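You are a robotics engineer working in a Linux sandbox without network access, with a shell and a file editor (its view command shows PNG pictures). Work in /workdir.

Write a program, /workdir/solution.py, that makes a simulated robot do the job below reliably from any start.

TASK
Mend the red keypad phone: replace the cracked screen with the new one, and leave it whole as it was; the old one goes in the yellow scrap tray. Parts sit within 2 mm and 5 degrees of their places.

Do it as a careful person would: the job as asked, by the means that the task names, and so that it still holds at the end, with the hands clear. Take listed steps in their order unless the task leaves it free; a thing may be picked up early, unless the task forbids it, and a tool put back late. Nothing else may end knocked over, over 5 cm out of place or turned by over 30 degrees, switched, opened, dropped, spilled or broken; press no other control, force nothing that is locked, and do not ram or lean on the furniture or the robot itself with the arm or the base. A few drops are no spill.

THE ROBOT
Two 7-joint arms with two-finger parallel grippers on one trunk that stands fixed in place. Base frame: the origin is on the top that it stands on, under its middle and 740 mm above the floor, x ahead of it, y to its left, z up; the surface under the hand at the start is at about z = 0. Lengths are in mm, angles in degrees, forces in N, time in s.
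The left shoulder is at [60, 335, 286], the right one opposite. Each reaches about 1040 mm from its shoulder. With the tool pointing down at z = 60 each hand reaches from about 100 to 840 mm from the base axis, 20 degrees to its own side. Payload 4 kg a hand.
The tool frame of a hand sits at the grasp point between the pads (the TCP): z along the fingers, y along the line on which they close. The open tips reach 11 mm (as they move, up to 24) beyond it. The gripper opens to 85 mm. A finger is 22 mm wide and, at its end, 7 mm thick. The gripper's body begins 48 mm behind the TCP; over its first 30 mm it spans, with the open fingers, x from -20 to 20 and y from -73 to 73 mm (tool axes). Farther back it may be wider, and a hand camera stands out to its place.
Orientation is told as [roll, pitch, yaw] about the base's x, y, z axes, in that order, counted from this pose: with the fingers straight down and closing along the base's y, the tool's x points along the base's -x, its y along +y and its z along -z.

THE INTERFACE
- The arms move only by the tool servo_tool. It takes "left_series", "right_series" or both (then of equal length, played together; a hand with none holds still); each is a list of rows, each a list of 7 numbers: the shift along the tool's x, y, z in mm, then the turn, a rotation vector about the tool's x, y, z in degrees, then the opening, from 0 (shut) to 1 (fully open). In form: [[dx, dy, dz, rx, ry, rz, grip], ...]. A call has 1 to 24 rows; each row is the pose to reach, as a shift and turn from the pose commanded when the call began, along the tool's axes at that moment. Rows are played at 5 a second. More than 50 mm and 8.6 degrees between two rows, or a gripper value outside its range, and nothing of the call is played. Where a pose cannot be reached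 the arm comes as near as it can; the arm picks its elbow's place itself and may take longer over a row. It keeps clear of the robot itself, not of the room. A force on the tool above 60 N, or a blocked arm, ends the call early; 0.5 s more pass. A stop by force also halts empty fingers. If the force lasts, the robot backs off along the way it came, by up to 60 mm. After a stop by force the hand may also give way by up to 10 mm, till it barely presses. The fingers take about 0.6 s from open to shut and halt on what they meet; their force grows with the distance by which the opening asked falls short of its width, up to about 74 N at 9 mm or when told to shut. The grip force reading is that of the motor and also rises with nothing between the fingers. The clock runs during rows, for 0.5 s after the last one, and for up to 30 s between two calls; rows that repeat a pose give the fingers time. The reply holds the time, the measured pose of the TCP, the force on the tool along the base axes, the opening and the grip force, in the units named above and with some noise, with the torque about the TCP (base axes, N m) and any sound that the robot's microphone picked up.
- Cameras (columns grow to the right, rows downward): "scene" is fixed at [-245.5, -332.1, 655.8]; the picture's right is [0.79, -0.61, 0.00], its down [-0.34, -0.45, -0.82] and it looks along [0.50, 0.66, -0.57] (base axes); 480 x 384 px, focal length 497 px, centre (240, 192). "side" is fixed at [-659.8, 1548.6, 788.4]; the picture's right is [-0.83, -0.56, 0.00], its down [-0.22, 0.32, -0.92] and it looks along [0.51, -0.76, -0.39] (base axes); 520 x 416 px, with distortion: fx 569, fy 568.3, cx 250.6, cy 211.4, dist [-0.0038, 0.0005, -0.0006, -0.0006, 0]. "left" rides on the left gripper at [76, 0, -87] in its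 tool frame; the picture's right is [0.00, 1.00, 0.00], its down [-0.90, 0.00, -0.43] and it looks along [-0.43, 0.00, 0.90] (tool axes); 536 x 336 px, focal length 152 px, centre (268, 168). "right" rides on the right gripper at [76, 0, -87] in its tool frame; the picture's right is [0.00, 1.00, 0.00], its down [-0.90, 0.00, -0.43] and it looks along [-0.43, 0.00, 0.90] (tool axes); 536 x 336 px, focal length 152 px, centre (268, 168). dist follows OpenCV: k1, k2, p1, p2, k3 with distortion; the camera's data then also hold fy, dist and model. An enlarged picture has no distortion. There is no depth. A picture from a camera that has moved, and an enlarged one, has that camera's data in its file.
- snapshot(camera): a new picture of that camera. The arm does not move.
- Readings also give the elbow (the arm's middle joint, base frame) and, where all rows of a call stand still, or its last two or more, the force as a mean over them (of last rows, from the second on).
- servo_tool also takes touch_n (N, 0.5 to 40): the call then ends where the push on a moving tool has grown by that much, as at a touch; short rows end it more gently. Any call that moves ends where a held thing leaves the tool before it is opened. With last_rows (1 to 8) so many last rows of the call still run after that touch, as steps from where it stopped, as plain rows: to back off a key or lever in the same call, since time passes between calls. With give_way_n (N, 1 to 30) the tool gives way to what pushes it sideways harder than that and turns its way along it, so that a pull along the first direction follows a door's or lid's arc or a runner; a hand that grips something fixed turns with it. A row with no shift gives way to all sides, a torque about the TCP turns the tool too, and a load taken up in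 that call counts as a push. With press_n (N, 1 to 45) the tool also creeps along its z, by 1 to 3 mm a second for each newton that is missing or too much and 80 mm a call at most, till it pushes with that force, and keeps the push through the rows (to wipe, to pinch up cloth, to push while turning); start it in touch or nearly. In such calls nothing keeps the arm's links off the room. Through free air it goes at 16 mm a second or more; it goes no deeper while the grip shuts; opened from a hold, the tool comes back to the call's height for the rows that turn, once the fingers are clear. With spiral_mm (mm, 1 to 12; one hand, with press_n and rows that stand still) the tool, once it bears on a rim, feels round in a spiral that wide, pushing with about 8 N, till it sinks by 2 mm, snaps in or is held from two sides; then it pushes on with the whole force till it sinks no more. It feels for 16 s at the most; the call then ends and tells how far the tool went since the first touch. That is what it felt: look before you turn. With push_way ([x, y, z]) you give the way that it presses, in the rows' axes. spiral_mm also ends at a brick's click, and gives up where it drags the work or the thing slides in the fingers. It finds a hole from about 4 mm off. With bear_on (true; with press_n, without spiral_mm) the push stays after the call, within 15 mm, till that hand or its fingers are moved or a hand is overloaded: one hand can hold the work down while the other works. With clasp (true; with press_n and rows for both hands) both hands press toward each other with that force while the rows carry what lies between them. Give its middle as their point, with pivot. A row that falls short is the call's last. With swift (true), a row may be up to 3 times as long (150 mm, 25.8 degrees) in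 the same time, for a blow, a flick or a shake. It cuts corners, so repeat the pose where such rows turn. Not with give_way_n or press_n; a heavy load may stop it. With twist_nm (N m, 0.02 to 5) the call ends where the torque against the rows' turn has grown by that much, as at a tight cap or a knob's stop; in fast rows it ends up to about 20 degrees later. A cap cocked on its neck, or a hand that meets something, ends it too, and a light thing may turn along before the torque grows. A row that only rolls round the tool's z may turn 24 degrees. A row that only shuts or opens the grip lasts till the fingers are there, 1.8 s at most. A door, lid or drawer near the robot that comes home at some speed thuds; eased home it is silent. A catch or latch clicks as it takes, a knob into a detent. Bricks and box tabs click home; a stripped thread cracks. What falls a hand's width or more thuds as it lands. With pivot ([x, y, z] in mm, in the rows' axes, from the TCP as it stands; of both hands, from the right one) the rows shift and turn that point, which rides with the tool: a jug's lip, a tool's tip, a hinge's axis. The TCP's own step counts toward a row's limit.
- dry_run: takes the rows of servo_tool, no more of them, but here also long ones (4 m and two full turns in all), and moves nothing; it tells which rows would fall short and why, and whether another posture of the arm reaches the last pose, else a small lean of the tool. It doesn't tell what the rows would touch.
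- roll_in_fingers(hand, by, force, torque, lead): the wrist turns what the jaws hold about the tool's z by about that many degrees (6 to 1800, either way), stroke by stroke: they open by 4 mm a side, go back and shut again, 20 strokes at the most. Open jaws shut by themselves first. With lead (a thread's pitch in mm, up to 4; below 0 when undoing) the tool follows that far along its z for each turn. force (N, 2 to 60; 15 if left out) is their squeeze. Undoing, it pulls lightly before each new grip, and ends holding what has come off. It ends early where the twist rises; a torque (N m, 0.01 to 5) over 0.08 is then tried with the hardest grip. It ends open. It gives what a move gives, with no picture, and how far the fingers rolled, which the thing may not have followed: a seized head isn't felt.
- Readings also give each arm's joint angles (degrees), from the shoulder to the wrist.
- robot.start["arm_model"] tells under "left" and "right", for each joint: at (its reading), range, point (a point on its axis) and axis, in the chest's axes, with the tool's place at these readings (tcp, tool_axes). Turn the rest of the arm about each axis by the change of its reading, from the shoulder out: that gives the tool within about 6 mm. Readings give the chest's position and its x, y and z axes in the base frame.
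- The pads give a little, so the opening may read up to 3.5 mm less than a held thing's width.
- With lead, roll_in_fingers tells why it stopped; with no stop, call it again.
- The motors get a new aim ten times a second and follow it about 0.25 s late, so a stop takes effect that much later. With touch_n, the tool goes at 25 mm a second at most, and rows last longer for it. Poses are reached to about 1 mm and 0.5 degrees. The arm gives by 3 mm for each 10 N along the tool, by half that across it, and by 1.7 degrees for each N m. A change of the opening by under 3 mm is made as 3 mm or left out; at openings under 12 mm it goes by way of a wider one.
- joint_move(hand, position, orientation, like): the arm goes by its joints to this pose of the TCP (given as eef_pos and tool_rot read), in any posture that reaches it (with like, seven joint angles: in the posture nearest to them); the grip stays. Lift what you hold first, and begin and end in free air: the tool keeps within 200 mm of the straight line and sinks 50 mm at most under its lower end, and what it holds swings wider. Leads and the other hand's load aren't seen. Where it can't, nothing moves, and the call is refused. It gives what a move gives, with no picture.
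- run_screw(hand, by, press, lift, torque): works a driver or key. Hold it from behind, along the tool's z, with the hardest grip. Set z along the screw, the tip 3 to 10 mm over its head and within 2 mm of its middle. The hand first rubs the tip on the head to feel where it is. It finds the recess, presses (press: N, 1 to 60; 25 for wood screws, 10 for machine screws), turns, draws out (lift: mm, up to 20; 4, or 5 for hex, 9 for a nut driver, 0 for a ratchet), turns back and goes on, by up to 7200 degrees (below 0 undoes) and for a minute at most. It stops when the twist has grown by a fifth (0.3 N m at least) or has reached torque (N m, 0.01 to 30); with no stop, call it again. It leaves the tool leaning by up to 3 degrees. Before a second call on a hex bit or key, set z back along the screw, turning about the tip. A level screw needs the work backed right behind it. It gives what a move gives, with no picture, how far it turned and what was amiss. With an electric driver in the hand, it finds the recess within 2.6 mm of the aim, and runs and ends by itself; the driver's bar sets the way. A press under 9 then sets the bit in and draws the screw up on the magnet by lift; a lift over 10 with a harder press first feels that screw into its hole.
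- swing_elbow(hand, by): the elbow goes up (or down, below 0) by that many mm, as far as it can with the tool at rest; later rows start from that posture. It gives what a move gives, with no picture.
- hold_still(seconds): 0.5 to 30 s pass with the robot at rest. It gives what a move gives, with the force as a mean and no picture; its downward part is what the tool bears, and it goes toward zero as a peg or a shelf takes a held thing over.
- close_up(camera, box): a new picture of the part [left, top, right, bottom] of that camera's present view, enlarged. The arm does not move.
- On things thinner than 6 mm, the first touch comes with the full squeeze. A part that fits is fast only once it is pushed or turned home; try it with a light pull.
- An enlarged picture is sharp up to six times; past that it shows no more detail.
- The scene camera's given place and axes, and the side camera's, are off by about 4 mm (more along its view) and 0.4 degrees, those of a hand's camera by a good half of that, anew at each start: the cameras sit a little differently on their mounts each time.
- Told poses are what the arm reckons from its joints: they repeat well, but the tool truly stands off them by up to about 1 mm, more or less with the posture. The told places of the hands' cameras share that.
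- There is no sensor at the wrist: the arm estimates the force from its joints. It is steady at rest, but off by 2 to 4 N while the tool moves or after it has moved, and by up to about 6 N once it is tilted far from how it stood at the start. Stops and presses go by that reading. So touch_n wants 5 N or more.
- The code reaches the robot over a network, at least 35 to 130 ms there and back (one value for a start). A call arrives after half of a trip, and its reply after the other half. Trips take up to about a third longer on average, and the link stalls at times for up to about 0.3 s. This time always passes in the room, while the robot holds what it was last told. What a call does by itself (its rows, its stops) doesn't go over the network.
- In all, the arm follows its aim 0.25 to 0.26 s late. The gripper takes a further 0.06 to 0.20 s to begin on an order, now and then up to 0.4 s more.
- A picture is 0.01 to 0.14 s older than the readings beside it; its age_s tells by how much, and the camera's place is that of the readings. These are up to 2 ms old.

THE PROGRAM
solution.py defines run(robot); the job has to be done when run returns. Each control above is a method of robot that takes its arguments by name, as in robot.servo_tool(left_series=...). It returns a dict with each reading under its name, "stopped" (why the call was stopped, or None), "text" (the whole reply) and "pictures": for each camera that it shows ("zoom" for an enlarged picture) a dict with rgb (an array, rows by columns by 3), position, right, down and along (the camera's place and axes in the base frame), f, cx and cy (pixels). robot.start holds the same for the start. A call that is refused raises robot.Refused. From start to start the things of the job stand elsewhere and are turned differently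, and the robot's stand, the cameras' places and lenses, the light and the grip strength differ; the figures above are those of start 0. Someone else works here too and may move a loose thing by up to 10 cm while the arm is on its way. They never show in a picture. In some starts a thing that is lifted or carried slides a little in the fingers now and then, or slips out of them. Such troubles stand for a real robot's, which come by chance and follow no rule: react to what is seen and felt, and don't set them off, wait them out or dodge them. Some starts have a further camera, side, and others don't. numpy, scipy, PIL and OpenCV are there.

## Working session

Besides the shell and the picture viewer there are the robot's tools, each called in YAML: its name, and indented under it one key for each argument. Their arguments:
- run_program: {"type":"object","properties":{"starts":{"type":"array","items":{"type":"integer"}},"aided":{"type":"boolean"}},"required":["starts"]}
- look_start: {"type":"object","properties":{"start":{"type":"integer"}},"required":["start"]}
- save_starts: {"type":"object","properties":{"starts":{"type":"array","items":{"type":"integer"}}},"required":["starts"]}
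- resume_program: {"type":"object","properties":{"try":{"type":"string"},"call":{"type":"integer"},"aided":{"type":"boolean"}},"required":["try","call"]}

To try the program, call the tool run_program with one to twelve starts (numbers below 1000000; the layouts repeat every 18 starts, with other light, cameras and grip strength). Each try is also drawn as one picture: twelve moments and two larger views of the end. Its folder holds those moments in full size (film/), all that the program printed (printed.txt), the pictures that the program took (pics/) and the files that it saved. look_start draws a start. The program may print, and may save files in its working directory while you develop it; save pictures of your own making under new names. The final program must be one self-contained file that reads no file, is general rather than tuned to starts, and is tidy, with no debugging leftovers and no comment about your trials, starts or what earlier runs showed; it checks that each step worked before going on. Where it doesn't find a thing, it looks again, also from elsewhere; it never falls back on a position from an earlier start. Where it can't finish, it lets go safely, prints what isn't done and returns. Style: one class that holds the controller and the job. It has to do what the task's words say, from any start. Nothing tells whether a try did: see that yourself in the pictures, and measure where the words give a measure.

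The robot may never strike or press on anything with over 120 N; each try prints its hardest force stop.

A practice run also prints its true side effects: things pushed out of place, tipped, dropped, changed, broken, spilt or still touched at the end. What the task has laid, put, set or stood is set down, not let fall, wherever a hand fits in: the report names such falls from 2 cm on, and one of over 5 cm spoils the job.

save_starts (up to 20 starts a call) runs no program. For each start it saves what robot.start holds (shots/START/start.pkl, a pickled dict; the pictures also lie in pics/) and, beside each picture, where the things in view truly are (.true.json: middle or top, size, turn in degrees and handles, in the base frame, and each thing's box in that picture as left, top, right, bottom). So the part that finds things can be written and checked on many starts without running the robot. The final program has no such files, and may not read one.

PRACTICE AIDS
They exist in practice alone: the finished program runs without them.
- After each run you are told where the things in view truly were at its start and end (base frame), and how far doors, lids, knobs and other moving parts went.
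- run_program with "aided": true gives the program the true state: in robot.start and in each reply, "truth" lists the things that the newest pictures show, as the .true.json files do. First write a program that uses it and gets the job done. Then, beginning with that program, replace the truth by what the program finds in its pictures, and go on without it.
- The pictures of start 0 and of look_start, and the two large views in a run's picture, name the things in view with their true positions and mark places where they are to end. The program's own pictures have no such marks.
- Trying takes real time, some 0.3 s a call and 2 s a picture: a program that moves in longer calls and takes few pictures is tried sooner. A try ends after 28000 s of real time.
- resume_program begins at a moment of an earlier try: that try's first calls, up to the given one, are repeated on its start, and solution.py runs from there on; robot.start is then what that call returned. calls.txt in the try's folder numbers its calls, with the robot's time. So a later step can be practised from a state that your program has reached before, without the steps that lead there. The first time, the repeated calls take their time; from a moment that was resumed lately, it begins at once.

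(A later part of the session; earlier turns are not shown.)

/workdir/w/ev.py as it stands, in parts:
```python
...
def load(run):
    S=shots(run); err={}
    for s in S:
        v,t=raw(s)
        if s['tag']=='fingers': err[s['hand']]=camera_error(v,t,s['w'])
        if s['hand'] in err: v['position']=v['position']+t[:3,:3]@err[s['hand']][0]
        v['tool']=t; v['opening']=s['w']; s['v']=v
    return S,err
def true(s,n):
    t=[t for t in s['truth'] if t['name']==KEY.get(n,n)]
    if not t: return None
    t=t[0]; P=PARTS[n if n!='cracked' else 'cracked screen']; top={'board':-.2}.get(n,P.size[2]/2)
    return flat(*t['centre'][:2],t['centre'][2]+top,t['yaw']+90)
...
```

```bash
cd /workdir/w; cat s_dev.py; cat dev.sh fin.sh ed.py vw.py; ls ../runs | tail -5
```

```text
# ---- development logging
import pickle as _pk, traceback as _tb, time as _time
np.set_printoptions(precision=2, suppress=True, linewidth=220)
_KEY={'cover':'red battery cover','frame':'inner frame','board':'keypad board','plate':'backing plate','bare frame':'inner frame'}
def _p(T): return 'None' if T is None else '%s r%s'%(T[:3,3],rotvec(T))
class Dev(PhoneRepair):
    def __init__(s,robot):
        s.f=open('log.txt','w',buffering=1); s.shots=[]; s.truth=None; s.depth=0; s.notes=[]
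        for m in ('close_up','snapshot'):
            def wrap_(fn):
                def g(**k):
                    r=fn(**k); s.truth=r.get('truth'); return r
                return g
            try: setattr(robot,m,wrap_(getattr(robot,m)))
            except Exception as e: print('nowrap',e)
        super().__init__(robot)
    def log(s,*a): print('%6.1f'%s.reply['clock'],' '*s.depth,*a,file=s.f)
    def note(s,t): s.notes.append(t); s.log('**',t)
    def tr(s,name):
        t=[t for t in s.truth or [] if _KEY.get(name,name) in t['name'] and 'centre' in t and (name!='battery' or 'cover' not in t['name'])]
        return 'true %s %s %s'%(t[0]['centre'],t[0]['yaw']+90,t[0]['tilt']) if t else ''
    def play(s,hand,poses,loaded=False,**o):
        ok=super().play(hand,poses,loaded,**o); t=s.reply['text']
        h=[l for l in t.split('\n') if l.startswith('heard')]
        if h: s.log('~',h)
        if not ok and 'changed by as much' not in (s.reply['stopped'] or ''):
            s.log('!!',hand,(s.reply['stopped'] or '')[:110],[l[:200] for l in t.split('\n') if 'out of reach' in l],s.tool(hand)[:3,3],'goal',poses[-1][:3,3]); s.notes.append('!'+(s.reply['stopped'] or 'reach')[-60:][:40])
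        return ok
    def view(s,hand,picture):
        v=super().view(hand,picture); d={k:x for k,x in v.items() if k!='root'}; d['rgb']=cv2.imencode('.jpg',v['rgb'],[1,95,cv2.IMWRITE_JPEG_SAMPLING_FACTOR,cv2.IMWRITE_JPEG_SAMPLING_FACTOR_444])[1]
        s.shots.append(dict(v=d,hand=hand,truth=s.truth,clock=s.reply['clock'])); return v
    def measure(s,hand,name,guess):
        T=super().measure(hand,name,guess); sh=s.shots[-1]; sh.update(name=name,guess=guess,T=T)
        v=dict(sh['v']); v['rgb']=cv2.imdecode(v['rgb'],1); v['root']=np.sqrt(v['rgb'].astype(np.float32)/255)
        F,sc=fit(v,PARTS[name],guess if T is None else T,1,1)
        s.log('measure #%d'%(len(s.shots)-1),name,_p(T),'free %.2f dz %.1f'%(sc,F[2,3]-(guess if T is None else T)[2,3]),'d',None if T is None else gap(T,guess)[0],s.tr(name),'w',s.opening(hand)); return T
    def settle(s,hand,goal,tol):
        t=s.reply['clock']; ok=super().settle(hand,goal,tol); s.log('settle',*gap(s.tool(hand),goal),'%.0fs'%(s.reply['clock']-t)); return ok
    def touch(s,hand,depth,force=6):
        a=s.tool(hand); r=super().touch(hand,depth,force); s.log('touch %.1f'%depth,r,*gap(s.tool(hand),a)); return r
    def press(s,limit):
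        a=s.tool('left'); F=[]; m=s.move
        def mv(*x,**k):
            r=m(*x,**k); F.append(s.reply['left_ft_force']); return r
        s.move=mv; super().press(limit); del s.move; s.log('press',s.clicked,F[-2:],gap(s.tool('left'),a)[0])
        if len(F)>1: s.notes.append('p%.0f%s'%(F[-2][2],'' if s.clicked else '-'))
    def off_seat(s,name):
        r=super().off_seat(name); s.log('off_seat',np.array(r),_p(inv(s.seat(name))@s.places[name])); return r
def _wrap(m):
    def g(s,*a,**k):
        d=[x if isinstance(x,(str,int,float)) else _p(x) if isinstance(x,np.ndarray) and x.shape==(4,4) else '..' for x in a]
        s.log('>',m,*d); s.depth+=1
        try: r=getattr(PhoneRepair,m)(s,*a,**k)
        finally: s.depth-=1
        if m in('take_apart','survey'): s.log(s.reply['left_joint angles'],s.reply['left_elbow'])
        if m=='find': s.log('< found #%d'%(len(s.shots)-1),_p(s.places[a[1]]),s.tr(a[1])); s.notes.append('find:'+a[1])
        elif m=='come_in': s.log('<',s.camera_shift[a[0]])
        elif m=='find_tray': s.log('<',r,_p(s.places.get('tray')))
        elif m in('survey','take_apart'): s.log('<',_p(s.phone),_p(s.places['rest']))
        elif r is not None: s.log('<',m,_p(r) if isinstance(r,np.ndarray) else r)
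        if m in('carry','insert') and not r: s.notes.append(m+' failed')
        return r
    setattr(Dev,m,g)
for _m in 'come_in survey take_apart find pick tap carry put_down lay_out insert press_home install find_tray tray_goal scrap'.split(): _wrap(_m)
def _finish(d):
    print(d.reply['clock'],' '.join(d.notes)); _pk.dump(d.shots,open('views.pkl','wb'))
def run(robot):
    d=Dev(robot)
    try: d.run()
    except Exception: print(_tb.format_exc()[-900:])
    _finish(d)
#!/bin/bash
cd /workdir/w; cat s_vision.py s_job.py s_dev.py "$@" > ../solution.py; python3 -c "import ast;ast.parse(open('/workdir/solution.py').read())"
#!/bin/bash
cd /workdir/w; cat s_vision.py s_job.py > ../solution.py
def sub(f,old,new):
    s=open(f).read(); assert s.count(old)==1,(s.count(old),old); open(f,'w').write(s.replace(old,new))
def between(f,a,b,new):
    s=open(f).read(); i=s.index(a); j=s.index(b,i+1); open(f,'w').write(s[:i]+new+s[j:])
J='/workdir/w/s_job.py'; V='/workdir/w/s_vision.py'; D='/workdir/w/s_dev.py'
import sys,pickle; sys.path.insert(0,'/workdir/w')
from ev import *
exec(open('/workdir/w/s_job.py').read())
def views(run):
    S=pickle.load(open(f'/workdir/runs/{run}/views.pkl','rb'))
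    for s in S:
        v=s['v']; v['rgb']=cv2.imdecode(v['rgb'],1); v['root']=np.sqrt(v['rgb'].astype(np.float32)/255)
    return S
if __name__=='__main__':
    S=views(sys.argv[1]); ims=[]
    for i in map(int,sys.argv[4:]):
        s=S[i]; im=draw(s['v'],PARTS[s['name']].edges,s['T'] if s['T'] is not None else s['guess']) if 'name' in s else s['v']['rgb'].copy()
        cv2.putText(im,f"{i} {s.get('name','')} {'NONE' if s.get('T',0) is None else ''}",(2,14),0,.5,(255,0,255)); ims.append(im)
    grid(ims,int(sys.argv[2]),float(sys.argv[3]))
027_start9
028_start3
028_start4
028_start5
028_start8
```

```bash
cd /workdir/runs; for s in 3 4 5 8; do echo == $s; grep -n -E "plate|tap" 028_start$s/log.txt | head -24 | cut -c1-200; done
```

```text
== 3
5:  13.6   > tap left [175.35 338.96  32.  ] r[ 0.   -0.   -0.15]
7:  17.6   < tap 0.3337609558689323
50:  88.6   measure #16 plate [175.69 365.57  21.73] r[ 0.   -0.   -0.13] free 0.90 dz -0.2 d [ 0.26  0.6  -0.  ] true [175.0, 366.0, 21.0] 0.0 0 w 43.6
51:  88.6   > lay_out left plate
52:  88.6    > pick left plate
53:  89.6     measure #17 plate [175.49 365.18  21.72] r[ 0.   -0.   -0.22] free 0.95 dz -0.7 d [-0.19 -0.39 -0.01] true [175.0, 366.0, 21.0] 0.0 0 w 43.6
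54:  89.6     > tap left [175.49 365.18  21.72] r[ 0.   -0.   -0.22]
56:  94.2     < tap -0.19316539903109486
58: 103.3     measure #18 plate [174.85 364.96  29.13] r[ 0.   -0.   -0.04] free 0.97 dz 0.1 d [-0.34  0.08 -0.  ] true [175.0, 366.0, 28.0] 0.0 0 w 34.1
63: 113.8    measure #19 plate [228.77 579.01  12.93] r[ 0.   -0.   -0.01] free 1.00 dz 0.0 d [ 0.32  0.25 -0.  ] true [228.0, 579.0, 12.0] 0.0 0 w 42.9
134: 236.9   > tap left [175.57 365.32  20.13] r[ 0.    0.   -0.18]
136: 241.1   < tap -0.09995015726126866
137: 241.1  > install plate
138: 241.1   > pick left plate
139: 243.7    measure #42 plate [228.76 579.21  12.92] r[ 0.   -0.   -0.09] free 1.00 dz -0.1 d [-0.01  0.2  -0.  ] true [228.0, 579.0, 12.0] 0.0 0 w 44.9
140: 243.7    > tap left [228.76 579.21  12.92] r[ 0.   -0.   -0.09]
142: 248.0    < tap -0.29287985194711297
145: 253.4    measure #43 plate [228.92 578.71  21.13] r[ 0.   -0.06 -0.03] free 0.98 dz -0.0 d [-0.06 -0.6  -0.  ] true [228.0, 579.0, 20.0] 0.0 0 w 34.1
148: 258.3   > insert plate
149: 258.3    measure #44 plate [174.68 365.78  35.14] r[-0.1  -0.13 -0.44] free 0.97 dz -0.5 d [-0.17  0.3  -0.01] true [174.0, 366.0, 34.0] 0.0 0 w 34.1
152: 265.2    measure #45 plate [175.43 365.59  21.64] r[-0.1  -0.06  0.24] free 0.97 dz -0.9 d [-0.13 -0.08 -0.  ] true [175.0, 366.0, 21.0] 0.0 0 w 34.1
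155: 268.4   measure #46 plate [175.52 365.56  21.64] r[-0.1  -0.06  0.2 ] free 1.00 dz -0.5 d [ 0.09 -0.03 -0.  ] true [175.0, 366.0, 21.0] 0.0 0 w 42.9
157: 268.4   > tap left [175.57 365.32  21.73] r[ 0.    0.   -0.18]
159: 272.6   < tap -0.2999501572612644
== 4
5:  12.3   > tap left [175.33 340.18  32.  ] r[-0.   -0.   -0.04]
7:  15.9   < tap 0.12694723978427902
50:  84.0   measure #16 plate [175.37 366.76  21.53] r[ 0.   -0.   -0.04] free 0.98 dz -0.2 d [ 0.02  0.58 -0.  ] true [175.0, 366.0, 21.0] 0.0 0 w 43.6
51:  84.0   > lay_out left plate
52:  84.0    > pick left plate
53:  84.8     measure #17 plate [175.31 366.56  21.52] r[ 0.   -0.    0.12] free 0.99 dz -0.3 d [-0.06 -0.2  -0.  ] true [175.0, 366.0, 21.0] 0.0 0 w 43.6
54:  84.8     > tap left [175.31 366.56  21.52] r[ 0.   -0.    0.12]
56:  88.7     < tap -0.39095841740196846
58: 100.4     measure #18 plate [175.45 366.2   29.33] r[ 0.   -0.    0.22] free 0.84 dz 1.1 d [-0.03 -0.55  0.  ] true [175.0, 366.0, 29.0] 0.0 0 w 34.0
63: 110.2    measure #19 plate [229.74 581.1   16.53] r[ 0.   -0.   -0.51] free 0.90 dz 0.0 d [-0.03  0.6   3.8 ] true [229.0, 580.0, 15.0] 0.0 0 w 42.9
64: 110.2   > lay_out left plate
65: 110.2    > pick left plate
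66: 111.0     measure #20 plate [229.7  581.01  16.53] r[ 0.   -0.   -0.57] free 0.97 dz -0.1 d [-0.04 -0.09  0.  ] true [229.0, 580.0, 15.0] 0.0 0 w 42.9
67: 111.0     > tap left [229.7  581.01  16.53] r[ 0.   -0.   -0.57]
69: 115.0     < tap -0.8030003864686961
71: 125.1     measure #21 plate [230.53 580.42  24.01] r[-0.4  -0.32 -0.59] free 0.98 dz 0.9 d [0.2  0.07 0.  ] true [230.0, 580.0, 24.0] 0.0 0 w 34.0
76: 132.2    measure #22 plate [273.44 543.47  12.74] r[ 0.   -0.   -0.03] free 1.00 dz 0.9 d [0.   0.14 0.  ] true [273.0, 543.0, 12.0] 0.0 0 w 43.6
142: 232.7   > tap left [175.46 366.64  19.93] r[ 0.    0.   -0.11]
144: 236.5   < tap -0.4000657985247358
145: 236.5  > install plate
146: 236.5   > pick left plate
147: 239.1    measure #43 plate [272.96 543.69  12.74] r[ 0.   -0.   -0.06] free 1.00 dz 0.6 d [-0.48  0.22  0.  ] true [273.0, 543.0, 12.0] 0.0 0 w 43.6
148: 239.1    > tap left [272.96 543.69  12.74] r[ 0.   -0.   -0.06]
150: 243.0    < tap -0.1056367931985065
== 5
6:  12.8   > tap left [175.1  340.36  31.99] r[ 0.   0.  -0.1]
8:  16.9   < tap -0.056547027254651994
51:  92.4   measure #16 plate [174.97 366.35  21.33] r[ 0.   -0.   -0.03] free 0.93 dz 0.1 d [-0.18 -0.   -0.  ] true [175.0, 366.0, 21.0] 0.0 0 w 43.6
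52:  92.4   > lay_out left plate
53:  92.4    > pick left plate
54:  93.4     measure #17 plate [174.82 366.48  21.33] r[ 0.   -0.   -0.02] free 0.94 dz -0.1 d [-0.15  0.13 -0.  ] true [175.0, 366.0, 21.0] 0.0 0 w 43.6
55:  93.4     > tap left [174.82 366.48  21.33] r[ 0.   -0.   -0.02]
57:  97.7     < tap -0.29578172627788746
59: 110.1     measure #18 plate [174.66 366.24  28.83] r[ 0.   -0.    0.08] free 0.98 dz 1.0 d [-0.35 -0.14  0.  ] true [175.0, 366.0, 29.0] 0.0 0 w 34.0
65: 121.7    measure #19 plate [227.67 580.91  16.43] r[ 0.   -0.   -0.13] free 1.00 dz -0.0 d [0.24 0.47 3.9 ] true [228.0, 580.0, 15.0] 0.0 0 w 42.8
66: 121.7   > lay_out left plate
67: 121.7    > pick left plate
68: 122.6     measure #20 plate [227.58 580.94  16.43] r[ 0.   -0.   -0.12] free 0.97 dz -0.0 d [-0.09  0.03 -0.  ] true [228.0, 580.0, 15.0] 0.0 0 w 42.8
69: 122.6     > tap left [227.58 580.94  16.43] r[ 0.   -0.   -0.12]
71: 127.0     < tap -0.9015698292265171
73: 134.6     measure #21 plate [227.52 580.22  23.81] r[ 0.1   0.   -0.09] free 1.00 dz 0.4 d [-0.06 -0.45 -0.  ] true [228.0, 580.0, 23.0] 0.0 0 w 34.0
78: 142.0    measure #22 plate [272.86 542.    12.53] r[ 0.   -0.    0.01] free 1.00 dz 0.4 d [ 0.23 -0.08  0.  ] true [273.0, 542.0, 12.0] 0.0 0 w 43.2
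144: 248.1   > tap left [175.06 366.28  19.73] r[ 0.    0.   -0.13]
146: 252.3   < tap 0.0003446140914462603
147: 252.3  > install plate
148: 252.3   > pick left plate
149: 254.9    measure #43 plate [273.18 542.09  12.53] r[ 0.   -0.    0.05] free 1.00 dz 0.4 d [ 0.32  0.09 -0.  ] true [273.0, 542.0, 12.0] 0.0 0 w 44.8
150: 254.9    > tap left [273.18 542.09  12.53] r[ 0.   -0.    0.05]
152: 259.3    < tap -0.09961454851073626
== 8
6:  12.3   > tap left [174.85 340.38  31.98] r[0.   0.   0.25]
8:  16.6   < tap -0.15091633629683088
```

```bash
cd /workdir/runs; ls 028_start8; sed -n 60,140p 028_start8/log.txt | cut -c1-190
```

```text
calls.txt
film
film.png
log.txt
pics
printed.txt
solution.py
views.pkl
 109.3     measure #19 board [163.18 476.95  11.16] r[-0.01  0.    3.94] free 0.97 dz -0.2 d [0.04 0.02 0.  ] true [163.0, 477.0, 12.0] 4.0 0 w 48.0
 111.9     settle [-0.07 -0.   -0.12] [-0.    0.13  0.11] 3s
 113.3     touch 6.2 True [ 0.  -0.5 -1.2] [-0.01  0.13 -0.05]
 117.1     measure #20 board [157.77 476.38  11.16] r[-0.01 -0.   -0.02] free 0.95 dz -0.3 d [-5.41 -0.58  0.  ] true [158.0, 477.0, 12.0] 0.0 0 w 48.0
 118.0     measure #21 board [157.67 476.33  11.17] r[-0.01  0.   -0.03] free 0.82 dz 0.6 d [-0.11 -0.05  0.  ] true [158.0, 477.0, 12.0] 0.0 0 w 48.0
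 124.1     settle [ 0.23 -0.11  0.17] [ 0.21  0.19 -0.2 ] 6s
 125.5     touch 6.8 True [-0.1 -0.8 -1. ] [-0.    0.13  0.05]
 129.9     measure #22 board [153.57 476.55  11.17] r[-0.01  0.   -1.3 ] free 0.99 dz -0.8 d [-4.1   0.22 -0.  ] true [154.0, 477.0, 12.0] -1.0 0 w 48.0
 130.8     measure #23 board [153.57 476.57  11.17] r[-0.01  0.   -1.32] free 0.98 dz -0.4 d [0.   0.02 0.  ] true [154.0, 477.0, 12.0] -1.0 0 w 48.0
 132.2     settle [-0.11 -0.15  0.37] [0.02 0.06 0.04] 1s
 133.8     touch 7.6 True [ 0.  -1.3 -1.7] [-0.3   0.32  0.32]
 137.8     measure #24 board [150.4  476.76  11.17] r[-0.02  0.   -1.61] free 0.96 dz -0.2 d [-3.17  0.19  0.01] true [151.0, 477.0, 12.0] -2.0 0 w 48.4
 145.1     settle [-0.09  0.37 -0.13] [ 0.12  0.13 -0.14] 7s
 146.4     touch 8.8 True [ 0.1 -1.1 -1.2] [0.   0.06 0.12]
```

View /workdir/runs/028_start8/film.png

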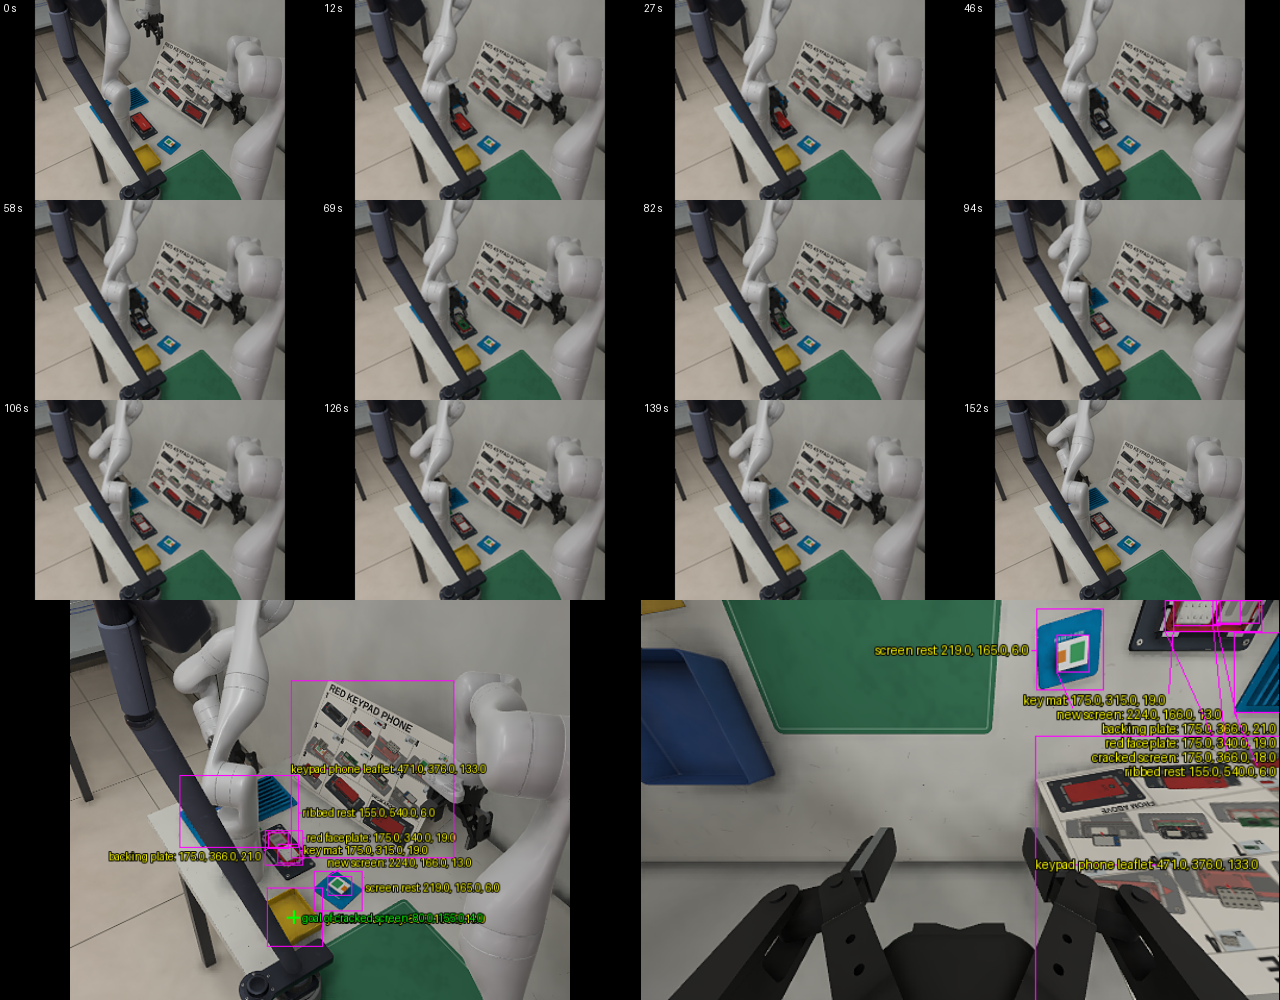

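```bash
cd /workdir/runs; sed -n 1,60p 028_start8/log.txt | cut -c1-170; sed -n 52,63p 028_start4/log.txt | cut -c1-170;  sed -n 53,63p 028_start5/log.txt | cut -c1-170; sed -n 52,62p 028_start3/log.txt | cut -c1-170
```

```text
   0.0  > survey
   0.0   > come_in left
   6.5   < [-2.4   0.93  4.25]
  12.3   !! left  ["left hand out of reach, approached as far as the arm can: row 13 (row 13: the arm would meet the robot's body; short by 7.0 mm and 0.0 degrees)"] [174
  12.3   measure #3 cover [174.85 340.38  31.98] r[0.   0.   0.25] free 1.00 dz -0.8 d [-0.55 -0.17 -0.02] true [175.0, 340.0, 24.0] 0.0 0 w 58.4
  12.3   > tap left [174.85 340.38  31.98] r[0.   0.   0.25]
  15.8    touch 9.0 True [ 0.3  0.4 -3.3] [-0.  -0.   0.1]
  16.6   < tap -0.15091633629683088
  16.6  [-40.6, 51.6, 35.5, 138.7, -41.9, 61.5, -150.1] [307.8, 550.9, 544.1]
  16.6  < [174.85 340.38  31.83] r[0.   0.   0.25] [154.8  541.62  10.83] r[0. 0. 0.]
  16.6  > take_apart
  17.8   measure #4 cover [174.93 340.42  31.81] r[0.   0.   0.27] free 1.00 dz -0.8 d [ 0.08  0.04 -0.02] true [175.0, 340.0, 24.0] 0.0 0 w 58.4
  17.8   > lay_out left cover
  17.8    > pick left cover
  18.7     measure #5 cover [174.94 340.26  31.8 ] r[0.   0.   0.27] free 0.95 dz -0.7 d [ 0.01 -0.16 -0.02] true [175.0, 340.0, 24.0] 0.0 0 w 58.4
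  20.2     settle [ 0.01  0.38 -0.21] [0.09 0.26 0.02] 2s
  21.7     touch 7.0 False [-0.1 -0.4 -6.9] [0. 0. 0.]
  27.0     ~ ['heard: pop']
  27.0     measure #6 cover [174.47 340.35  46.89] r[ 0.   -0.   -0.27] free 0.94 dz -0.7 d [-0.27 -0.51 -0.01] true [175.0, 340.0, 40.0] 0.0 0 w 48.0
  27.0    > carry [ 51.8  541.62  25.83] r[0. 0. 0.]
  32.3    < carry True
  32.3    > put_down 10.83094316226613
  34.1     touch 13.2 True [-0.1  0.2 -5.9] [0. 0. 0.]
  37.0    measure #7 cover [ 52.5  542.06  25.85] r[-0.  0.  0.] free 1.00 dz 0.8 d [ 0.33 -0.19  0.02] true [52.0, 542.0, 19.0] 0.0 0 w 57.3
  40.0   measure #8 frame [174.9  340.02  30.81] r[0.   0.   0.19] free 0.98 dz -1.0 d [ 0.05 -0.36 -0.02] true [175.0, 340.0, 24.0] 0.0 0 w 57.3
  40.0   > lay_out left frame
  40.0    > pick left frame
  40.9     measure #9 frame [175.   339.8   30.79] r[0.   0.   0.19] free 0.98 dz -0.8 d [ 0.1  -0.22 -0.02] true [175.0, 340.0, 24.0] 0.0 0 w 57.3
  49.3     settle [ 0.22 -0.16  0.1 ] [-0.2  -0.    0.01] 8s
  51.8     touch 14.0 False [ -0.1  -0.4 -14.7] [ 0.4  -0.26  0.01]
  57.5     ~ ['heard: pop']
  57.5     measure #10 frame [174.86 340.18  45.97] r[0.01 0.   0.37] free 0.94 dz -0.6 d [ 0.07 -0.12 -0.02] true [175.0, 340.0, 39.0] 0.0 0 w 48.0
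  57.5    > carry [116.8  536.62  24.83] r[0. 0. 0.]
  62.0    < carry True
  62.0    > put_down 10.83094316226613
  64.0     touch 13.1 True [ 0.3  0.  -5.7] [0. 0. 0.]
  66.6    measure #11 frame [116.43 536.39  24.82] r[ 0.    0.   -0.05] free 1.00 dz -0.3 d [-0.33 -0.29 -0.01] true [117.0, 536.0, 18.0] 0.0 0 w 56.8
  69.3   measure #12 board [174.77 340.02  22.6 ] r[-2.11 -0.    0.14] free 0.88 dz -0.5 d [-0.08 -0.36 -0.03] true [175.0, 340.0, 23.0] 0.0 0 w 48.9
  69.3   > lay_out left board
  69.3    > pick left board
  70.2     measure #13 board [174.76 340.06  22.58] r[-2.11 -0.    0.17] free 0.99 dz -1.1 d [-0.01  0.04 -0.03] true [175.0, 340.0, 23.0] 0.0 0 w 48.9
  75.1     settle [-0.12  0.35 -0.04] [-0.19 -0.    0.03] 5s
  76.5     touch 5.8 False [ 0.  -0.4 -5.7] [0. 0. 0.]
  82.0     ~ ['heard: pop']
  82.0     measure #14 board [174.23 340.27  37.46] r[-2.11  0.   -0.25] free 0.99 dz -0.9 d [-0.42 -0.29 -0.02] true [174.0, 340.0, 38.0] 0.0 0 w 38.8
  82.0    > carry [176.8  549.12  12.03] r[0. 0. 0.]
  85.5     !! left stopped in row 15 (left hand): the held thing left the tool; the commanded pose is now the measured one [] [176.4 510.1  45.6] goal [177.02 559.73  39.
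  87.6     > find left board ..
  88.9     < found #15 [167.   477.46  11.15] r[0.   0.   4.03] true [167.0, 478.0, 12.0] 4.0 0
  88.9    < carry False
  88.9    > pick left board
  92.1     measure #16 board [166.92 477.42  11.16] r[-0.    0.    3.94] free 0.97 dz -0.1 d [-0.08 -0.04  0.01] true [167.0, 478.0, 12.0] 4.0 0 w 48.9
  95.9     settle [ 0.29 -0.17  0.18] [ 0.11 -0.12  0.11] 4s
  97.1     touch 5.8 True [-0.1  0.2 -0.8] [0.09 0.14 0.05]
 100.9     measure #17 board [167.24 477.16  11.16] r[-0.    0.    3.75] free 0.97 dz -0.2 d [ 0.31 -0.27  0.  ] true [167.0, 477.0, 12.0] 4.0 0 w 48.0
 102.4     settle [ 0.24 -0.21 -0.12] [ 0.1   0.01 -0.25] 2s
 104.0     touch 6.2 True [ 0.1  0.2 -2.4] [-0.    0.06  0.02]
 105.7     !! left stopped in row 1 (left hand): the held thing left the tool; the commanded pose is now the measured one [] [167.9 488.   36.1] goal [166.9 487.5  34.2]
 108.4     measure #18 board [163.14 476.94  11.16] r[-0.01  0.    3.94] free 0.97 dz -0.4 d [-4.1  -0.22 -0.  ] true [163.0, 477.0, 12.0] 4.0 0 w 48.0
 109.3     measure #19 board [163.18 476.95  11.16] r[-0.01  0.    3.94] free 0.97 dz -0.2 d [0.04 0.02 0.  ] true [163.0, 477.0, 12.0] 4.0 0 w 48.0
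  84.0    > pick left plate
  84.8     measure #17 plate [175.31 366.56  21.52] r[ 0.   -0.    0.12] free 0.99 dz -0.3 d [-0.06 -0.2  -0.  ] true [175.0, 366.0, 21.0] 0.0 0 w 43.6
  84.8     > tap left [175.31 366.56  21.52] r[ 0.   -0.    0.12]
  88.0      touch 9.0 True [ 0.6  0.1 -4. ] [-0.   0.   0.1]
  88.7     < tap -0.39095841740196846
  97.9     settle [-0.09 -0.46 -0.36] [-0.    0.    0.18] 8s
 100.4     measure #18 plate [175.45 366.2   29.33] r[ 0.   -0.    0.22] free 0.84 dz 1.1 d [-0.03 -0.55  0.  ] true [175.0, 366.0, 29.0] 0.0 0 w 34.0
 100.4    > carry [229.22 580.27  12.73] r[ 0.    0.   -0.23]
 105.4    < carry True
 105.4    > put_down 11.13134945404861
 107.4     touch 13.7 True [ 0.2  0.  -4.2] [0. 0. 0.]
 110.2    measure #19 plate [229.74 581.1   16.53] r[ 0.   -0.   -0.51] free 0.90 dz 0.0 d [-0.03  0.6   3.8 ] true [229.0, 580.0, 15.0] 0.0 0 w 42.9
  92.4    > pick left plate
  93.4     measure #17 plate [174.82 366.48  21.33] r[ 0.   -0.   -0.02] free 0.94 dz -0.1 d [-0.15  0.13 -0.  ] true [175.0, 366.0, 21.0] 0.0 0 w 43.6
  93.4     > tap left [174.82 366.48  21.33] r[ 0.   -0.   -0.02]
  96.8      touch 9.0 True [ 0.4 -0.2 -4.2] [-0.   -0.06 -0.02]
  97.7     < tap -0.29578172627788746
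 107.5     settle [-0.23  0.01 -0.26] [-0.1  -0.06  0.09] 8s
 110.1     measure #18 plate [174.66 366.24  28.83] r[ 0.   -0.    0.08] free 0.98 dz 1.0 d [-0.35 -0.14  0.  ] true [175.0, 366.0, 29.0] 0.0 0 w 34.0
 110.1    > carry [228.14 579.82  12.53] r[0. 0. 0.]
 114.9    < carry True
 114.9    > put_down 10.93093904143242
 117.1     touch 17.0 True [ 0.   0.2 -7.3] [0. 0. 0.]
  88.6    > pick left plate
  89.6     measure #17 plate [175.49 365.18  21.72] r[ 0.   -0.   -0.22] free 0.95 dz -0.7 d [-0.19 -0.39 -0.01] true [175.0, 366.0, 21.0] 0.0 0 w 43.6
  89.6     > tap left [175.49 365.18  21.72] r[ 0.   -0.   -0.22]
  93.2      touch 9.0 True [ 0.3  0.4 -4.2] [0. 0. 0.]
  94.2     < tap -0.19316539903109486
 100.6     settle [-0.13  0.11 -0.06] [ 0.1  -0.    0.02] 5s
 103.3     measure #18 plate [174.85 364.96  29.13] r[ 0.   -0.   -0.04] free 0.97 dz 0.1 d [-0.34  0.08 -0.  ] true [175.0, 366.0, 28.0] 0.0 0 w 34.1
 103.3    > carry [228.92 578.8   12.93] r[0. 0. 0.]
 108.1    < carry True
 108.1    > put_down 11.331233812785136
 110.7     touch 13.6 True [ 0.   0.2 -7.4] [ 0.1 -0.  -0. ]
```

```bash
cd /workdir; grep -n "measure" runs/028_start3/log.txt | cut -c1-60 | sed -n 12,40p | tr '\n' ';' ; python3 w/vw.py 028_start3 3 0.8 1 2 16 20 22 38 39 41 50; python3 - <<'E'
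import json,glob
f=sorted(glob.glob('/workdir/shots/0/pics/*scene*.true.json'))[0]
for t in json.load(open(f)):
    print({k:v for k,v in t.items() if k not in('box',)})
E
```

```text
44:  75.9     measure #14 board [175.42 339.19  38.03] r[-0.;49:  86.0    measure #15 board [178.26 549.14  12.51] r[ 0. ;50:  88.6   measure #16 plate [175.69 365.57  21.73] r[ 0.  ;53:  89.6     measure #17 plate [175.49 365.18  21.72] r[ 0.;58: 103.3     measure #18 plate [174.85 364.96  29.13] r[ 0.;63: 113.8    measure #19 plate [228.77 579.01  12.93] r[ 0. ;64: 116.8   measure #20 cracked screen [175.47 365.31  20.13;67: 117.9     measure #21 cracked screen [175.61 365.43  20.;70: 123.9     measure #22 cracked screen [175.43 365.57  28.;75: 133.9    measure #23 cracked screen [272.76 541.26  14.7;86: 149.9    measure #27 new screen [268.84 197.87  14.53] r;89: 155.7    measure #28 new screen [269.   197.93  22.33] r;94: 168.2   measure #29 new screen [229.16 504.38  14.73] r[;97: 170.1    measure #30 cracked screen [273.21 540.37  14.7;100: 176.9    measure #31 cracked screen [273.71 539.79  23.;111: 196.7   measure #33 cracked screen [ 74.92 170.08   7.3;114: 202.5    measure #35 new screen [228.56 505.28  14.72] ;117: 213.2    measure #36 new screen [228.48 505.04  21.91] ;121: 217.0    measure #37 new screen [174.75 365.58  34.61] ;124: 221.3    measure #38 new screen [175.93 365.38  23.7 ] ;126: 222.6    measure #39 new screen [175.47 364.73  29.3 ] ;129: 233.7    measure #40 new screen [175.86 365.69  20.23] ;132: 236.9   measure #41 new screen [175.76 365.6   20.22] r;139: 243.7    measure #42 plate [228.76 579.21  12.92] r[ 0.;145: 253.4    measure #43 plate [228.92 578.71  21.13] r[ 0.;149: 258.3    measure #44 plate [174.68 365.78  35.14] r[-0.;152: 265.2    measure #45 plate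 [175.43 365.59  21.64] r[-0.;155: 268.4   measure #46 plate [175.52 365.56  21.64] r[-0.1;162: 275.1    measure #47 board [178.21 549.11  12.48] r[-1.;Traceback (most recent call last):
  File "<stdin>", line 4, in <module>
AttributeError: 'str' object has no attribute 'items'
```

View /workdir/w/a.png

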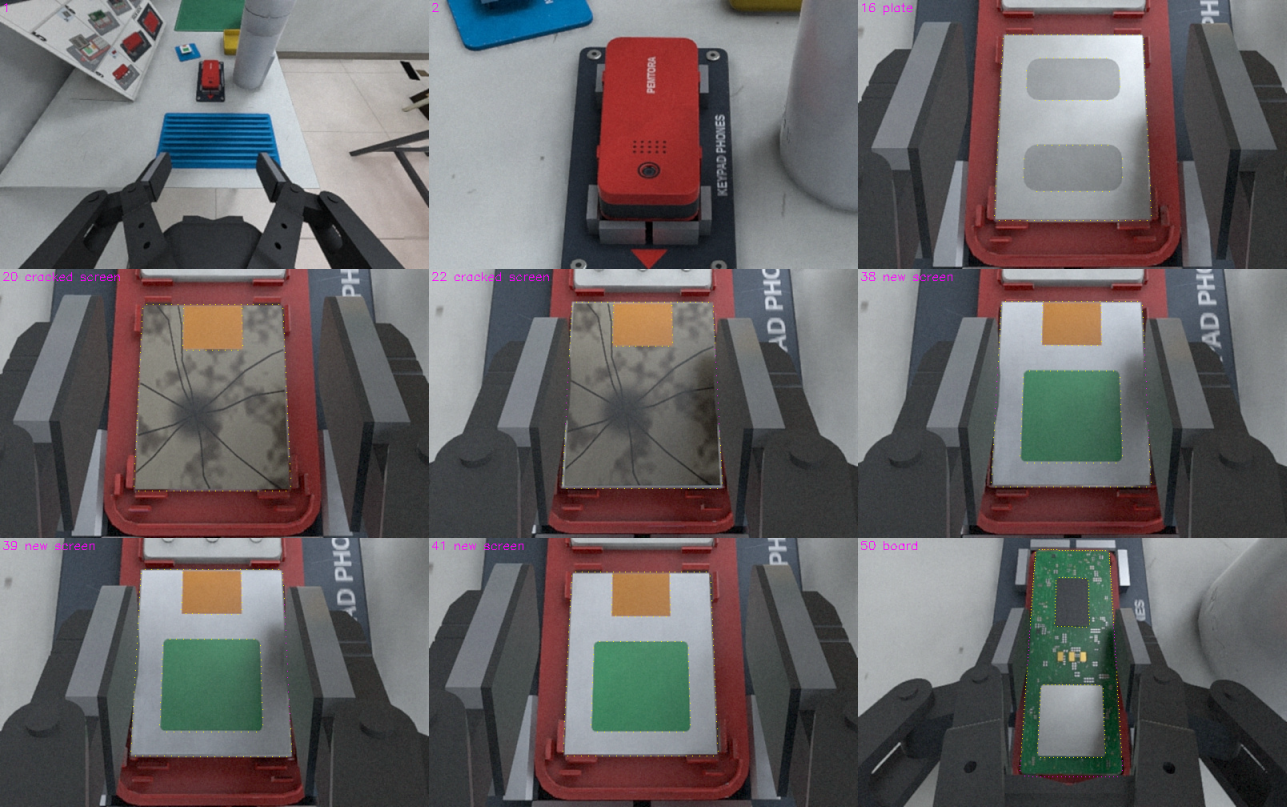

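```bash
cd /workdir; sed -n 76,113p runs/028_start3/log.txt | cut -c1-200 | grep -v -E "settle|touch" ; python3 w/vw.py 028_start3 3 0.8 25 26 27 32 33 34
```

```text
 136.9  [-49.5, 60.6, 60.4, 82.4, -32.0, 113.8, -152.5] [293.1, 617.0, 488.1]
 136.9  < [175.48 339.32  32.33] r[ 0.    0.   -0.18] [155.92 541.3   11.33] r[0. 0. 0.]
 136.9  > come_in right
 143.2  < [2.55 0.89 0.82]
 144.5  > find_tray
 144.5  < True [ 77.84 159.32  25.  ] r[  0.   0. -90.]
 144.5  > find right new screen ..
 146.8  < found #26 [267.69 196.76  14.53] r[ 0.    0.   20.59] true [268.0, 199.0, 13.0] 21.0 0
 146.8  > lay_out right new screen
 146.8   > pick right new screen
 149.9    measure #27 new screen [268.84 197.87  14.53] r[-0.   -0.   20.62] free 0.99 dz -0.3 d [ 1.15  1.11 -0.  ] true [268.0, 199.0, 13.0] 21.0 0 w 44.0
 155.7    measure #28 new screen [269.   197.93  22.33] r[-0.01  0.06 20.69] free 0.95 dz 0.4 d [0.89 0.57 0.  ] true [268.0, 199.0, 21.0] 21.0 0 w 34.1
 155.7   > carry [228.92 503.8   14.73] r[0. 0. 0.]
 162.9   < carry True
 162.9   > put_down 11.331233812785136
 168.2   measure #29 new screen [229.16 504.38  14.73] r[-0.    0.   -0.14] free 1.00 dz -0.4 d [-0.02  0.02 -0.01] true [228.0, 506.0, 13.0] 0.0 0 w 42.9
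 168.2  > scrap cracked screen
 168.2   > pick right cracked screen
 170.1    measure #30 cracked screen [273.21 540.37  14.75] r[-0.    0.    0.35] free 1.00 dz 1.0 d [ 0.45 -0.89  0.01] true [272.0, 541.0, 13.0] 0.0 0 w 42.9
 176.9    measure #31 cracked screen [273.71 539.79  23.45] r[-0.    0.    0.45] free 0.89 dz 0.1 d [ 0.52 -0.28 -0.  ] true [273.0, 541.0, 21.0] 0.0 0 w 34.1
 176.9   > carry [225.   189.16  32.33] r[0. 0. 0.]
 184.8   < carry True
 184.8   > find_tray
 184.8   < True [ 75.34 169.82  25.  ] r[0. 0. 0.]
 184.8   > tray_goal cracked screen
 184.8   < tray_goal [ 75.34 169.82   7.4 ] r[ 0.  0. 35.]
 184.8   > carry [ 75.34 169.82   7.4 ] r[ 0.  0. 35.]
 188.8   < carry True
 188.8   > put_down 4
 196.7   measure #33 cracked screen [ 74.92 170.08   7.39] r[-0.   -0.   34.92] free 0.98 dz -1.0 d [-0.54 -0.25 -0.01] true [74.0, 171.0, 6.0] 35.0 0 w 42.9
 199.5  > install new screen
 199.5   > pick left new screen
```

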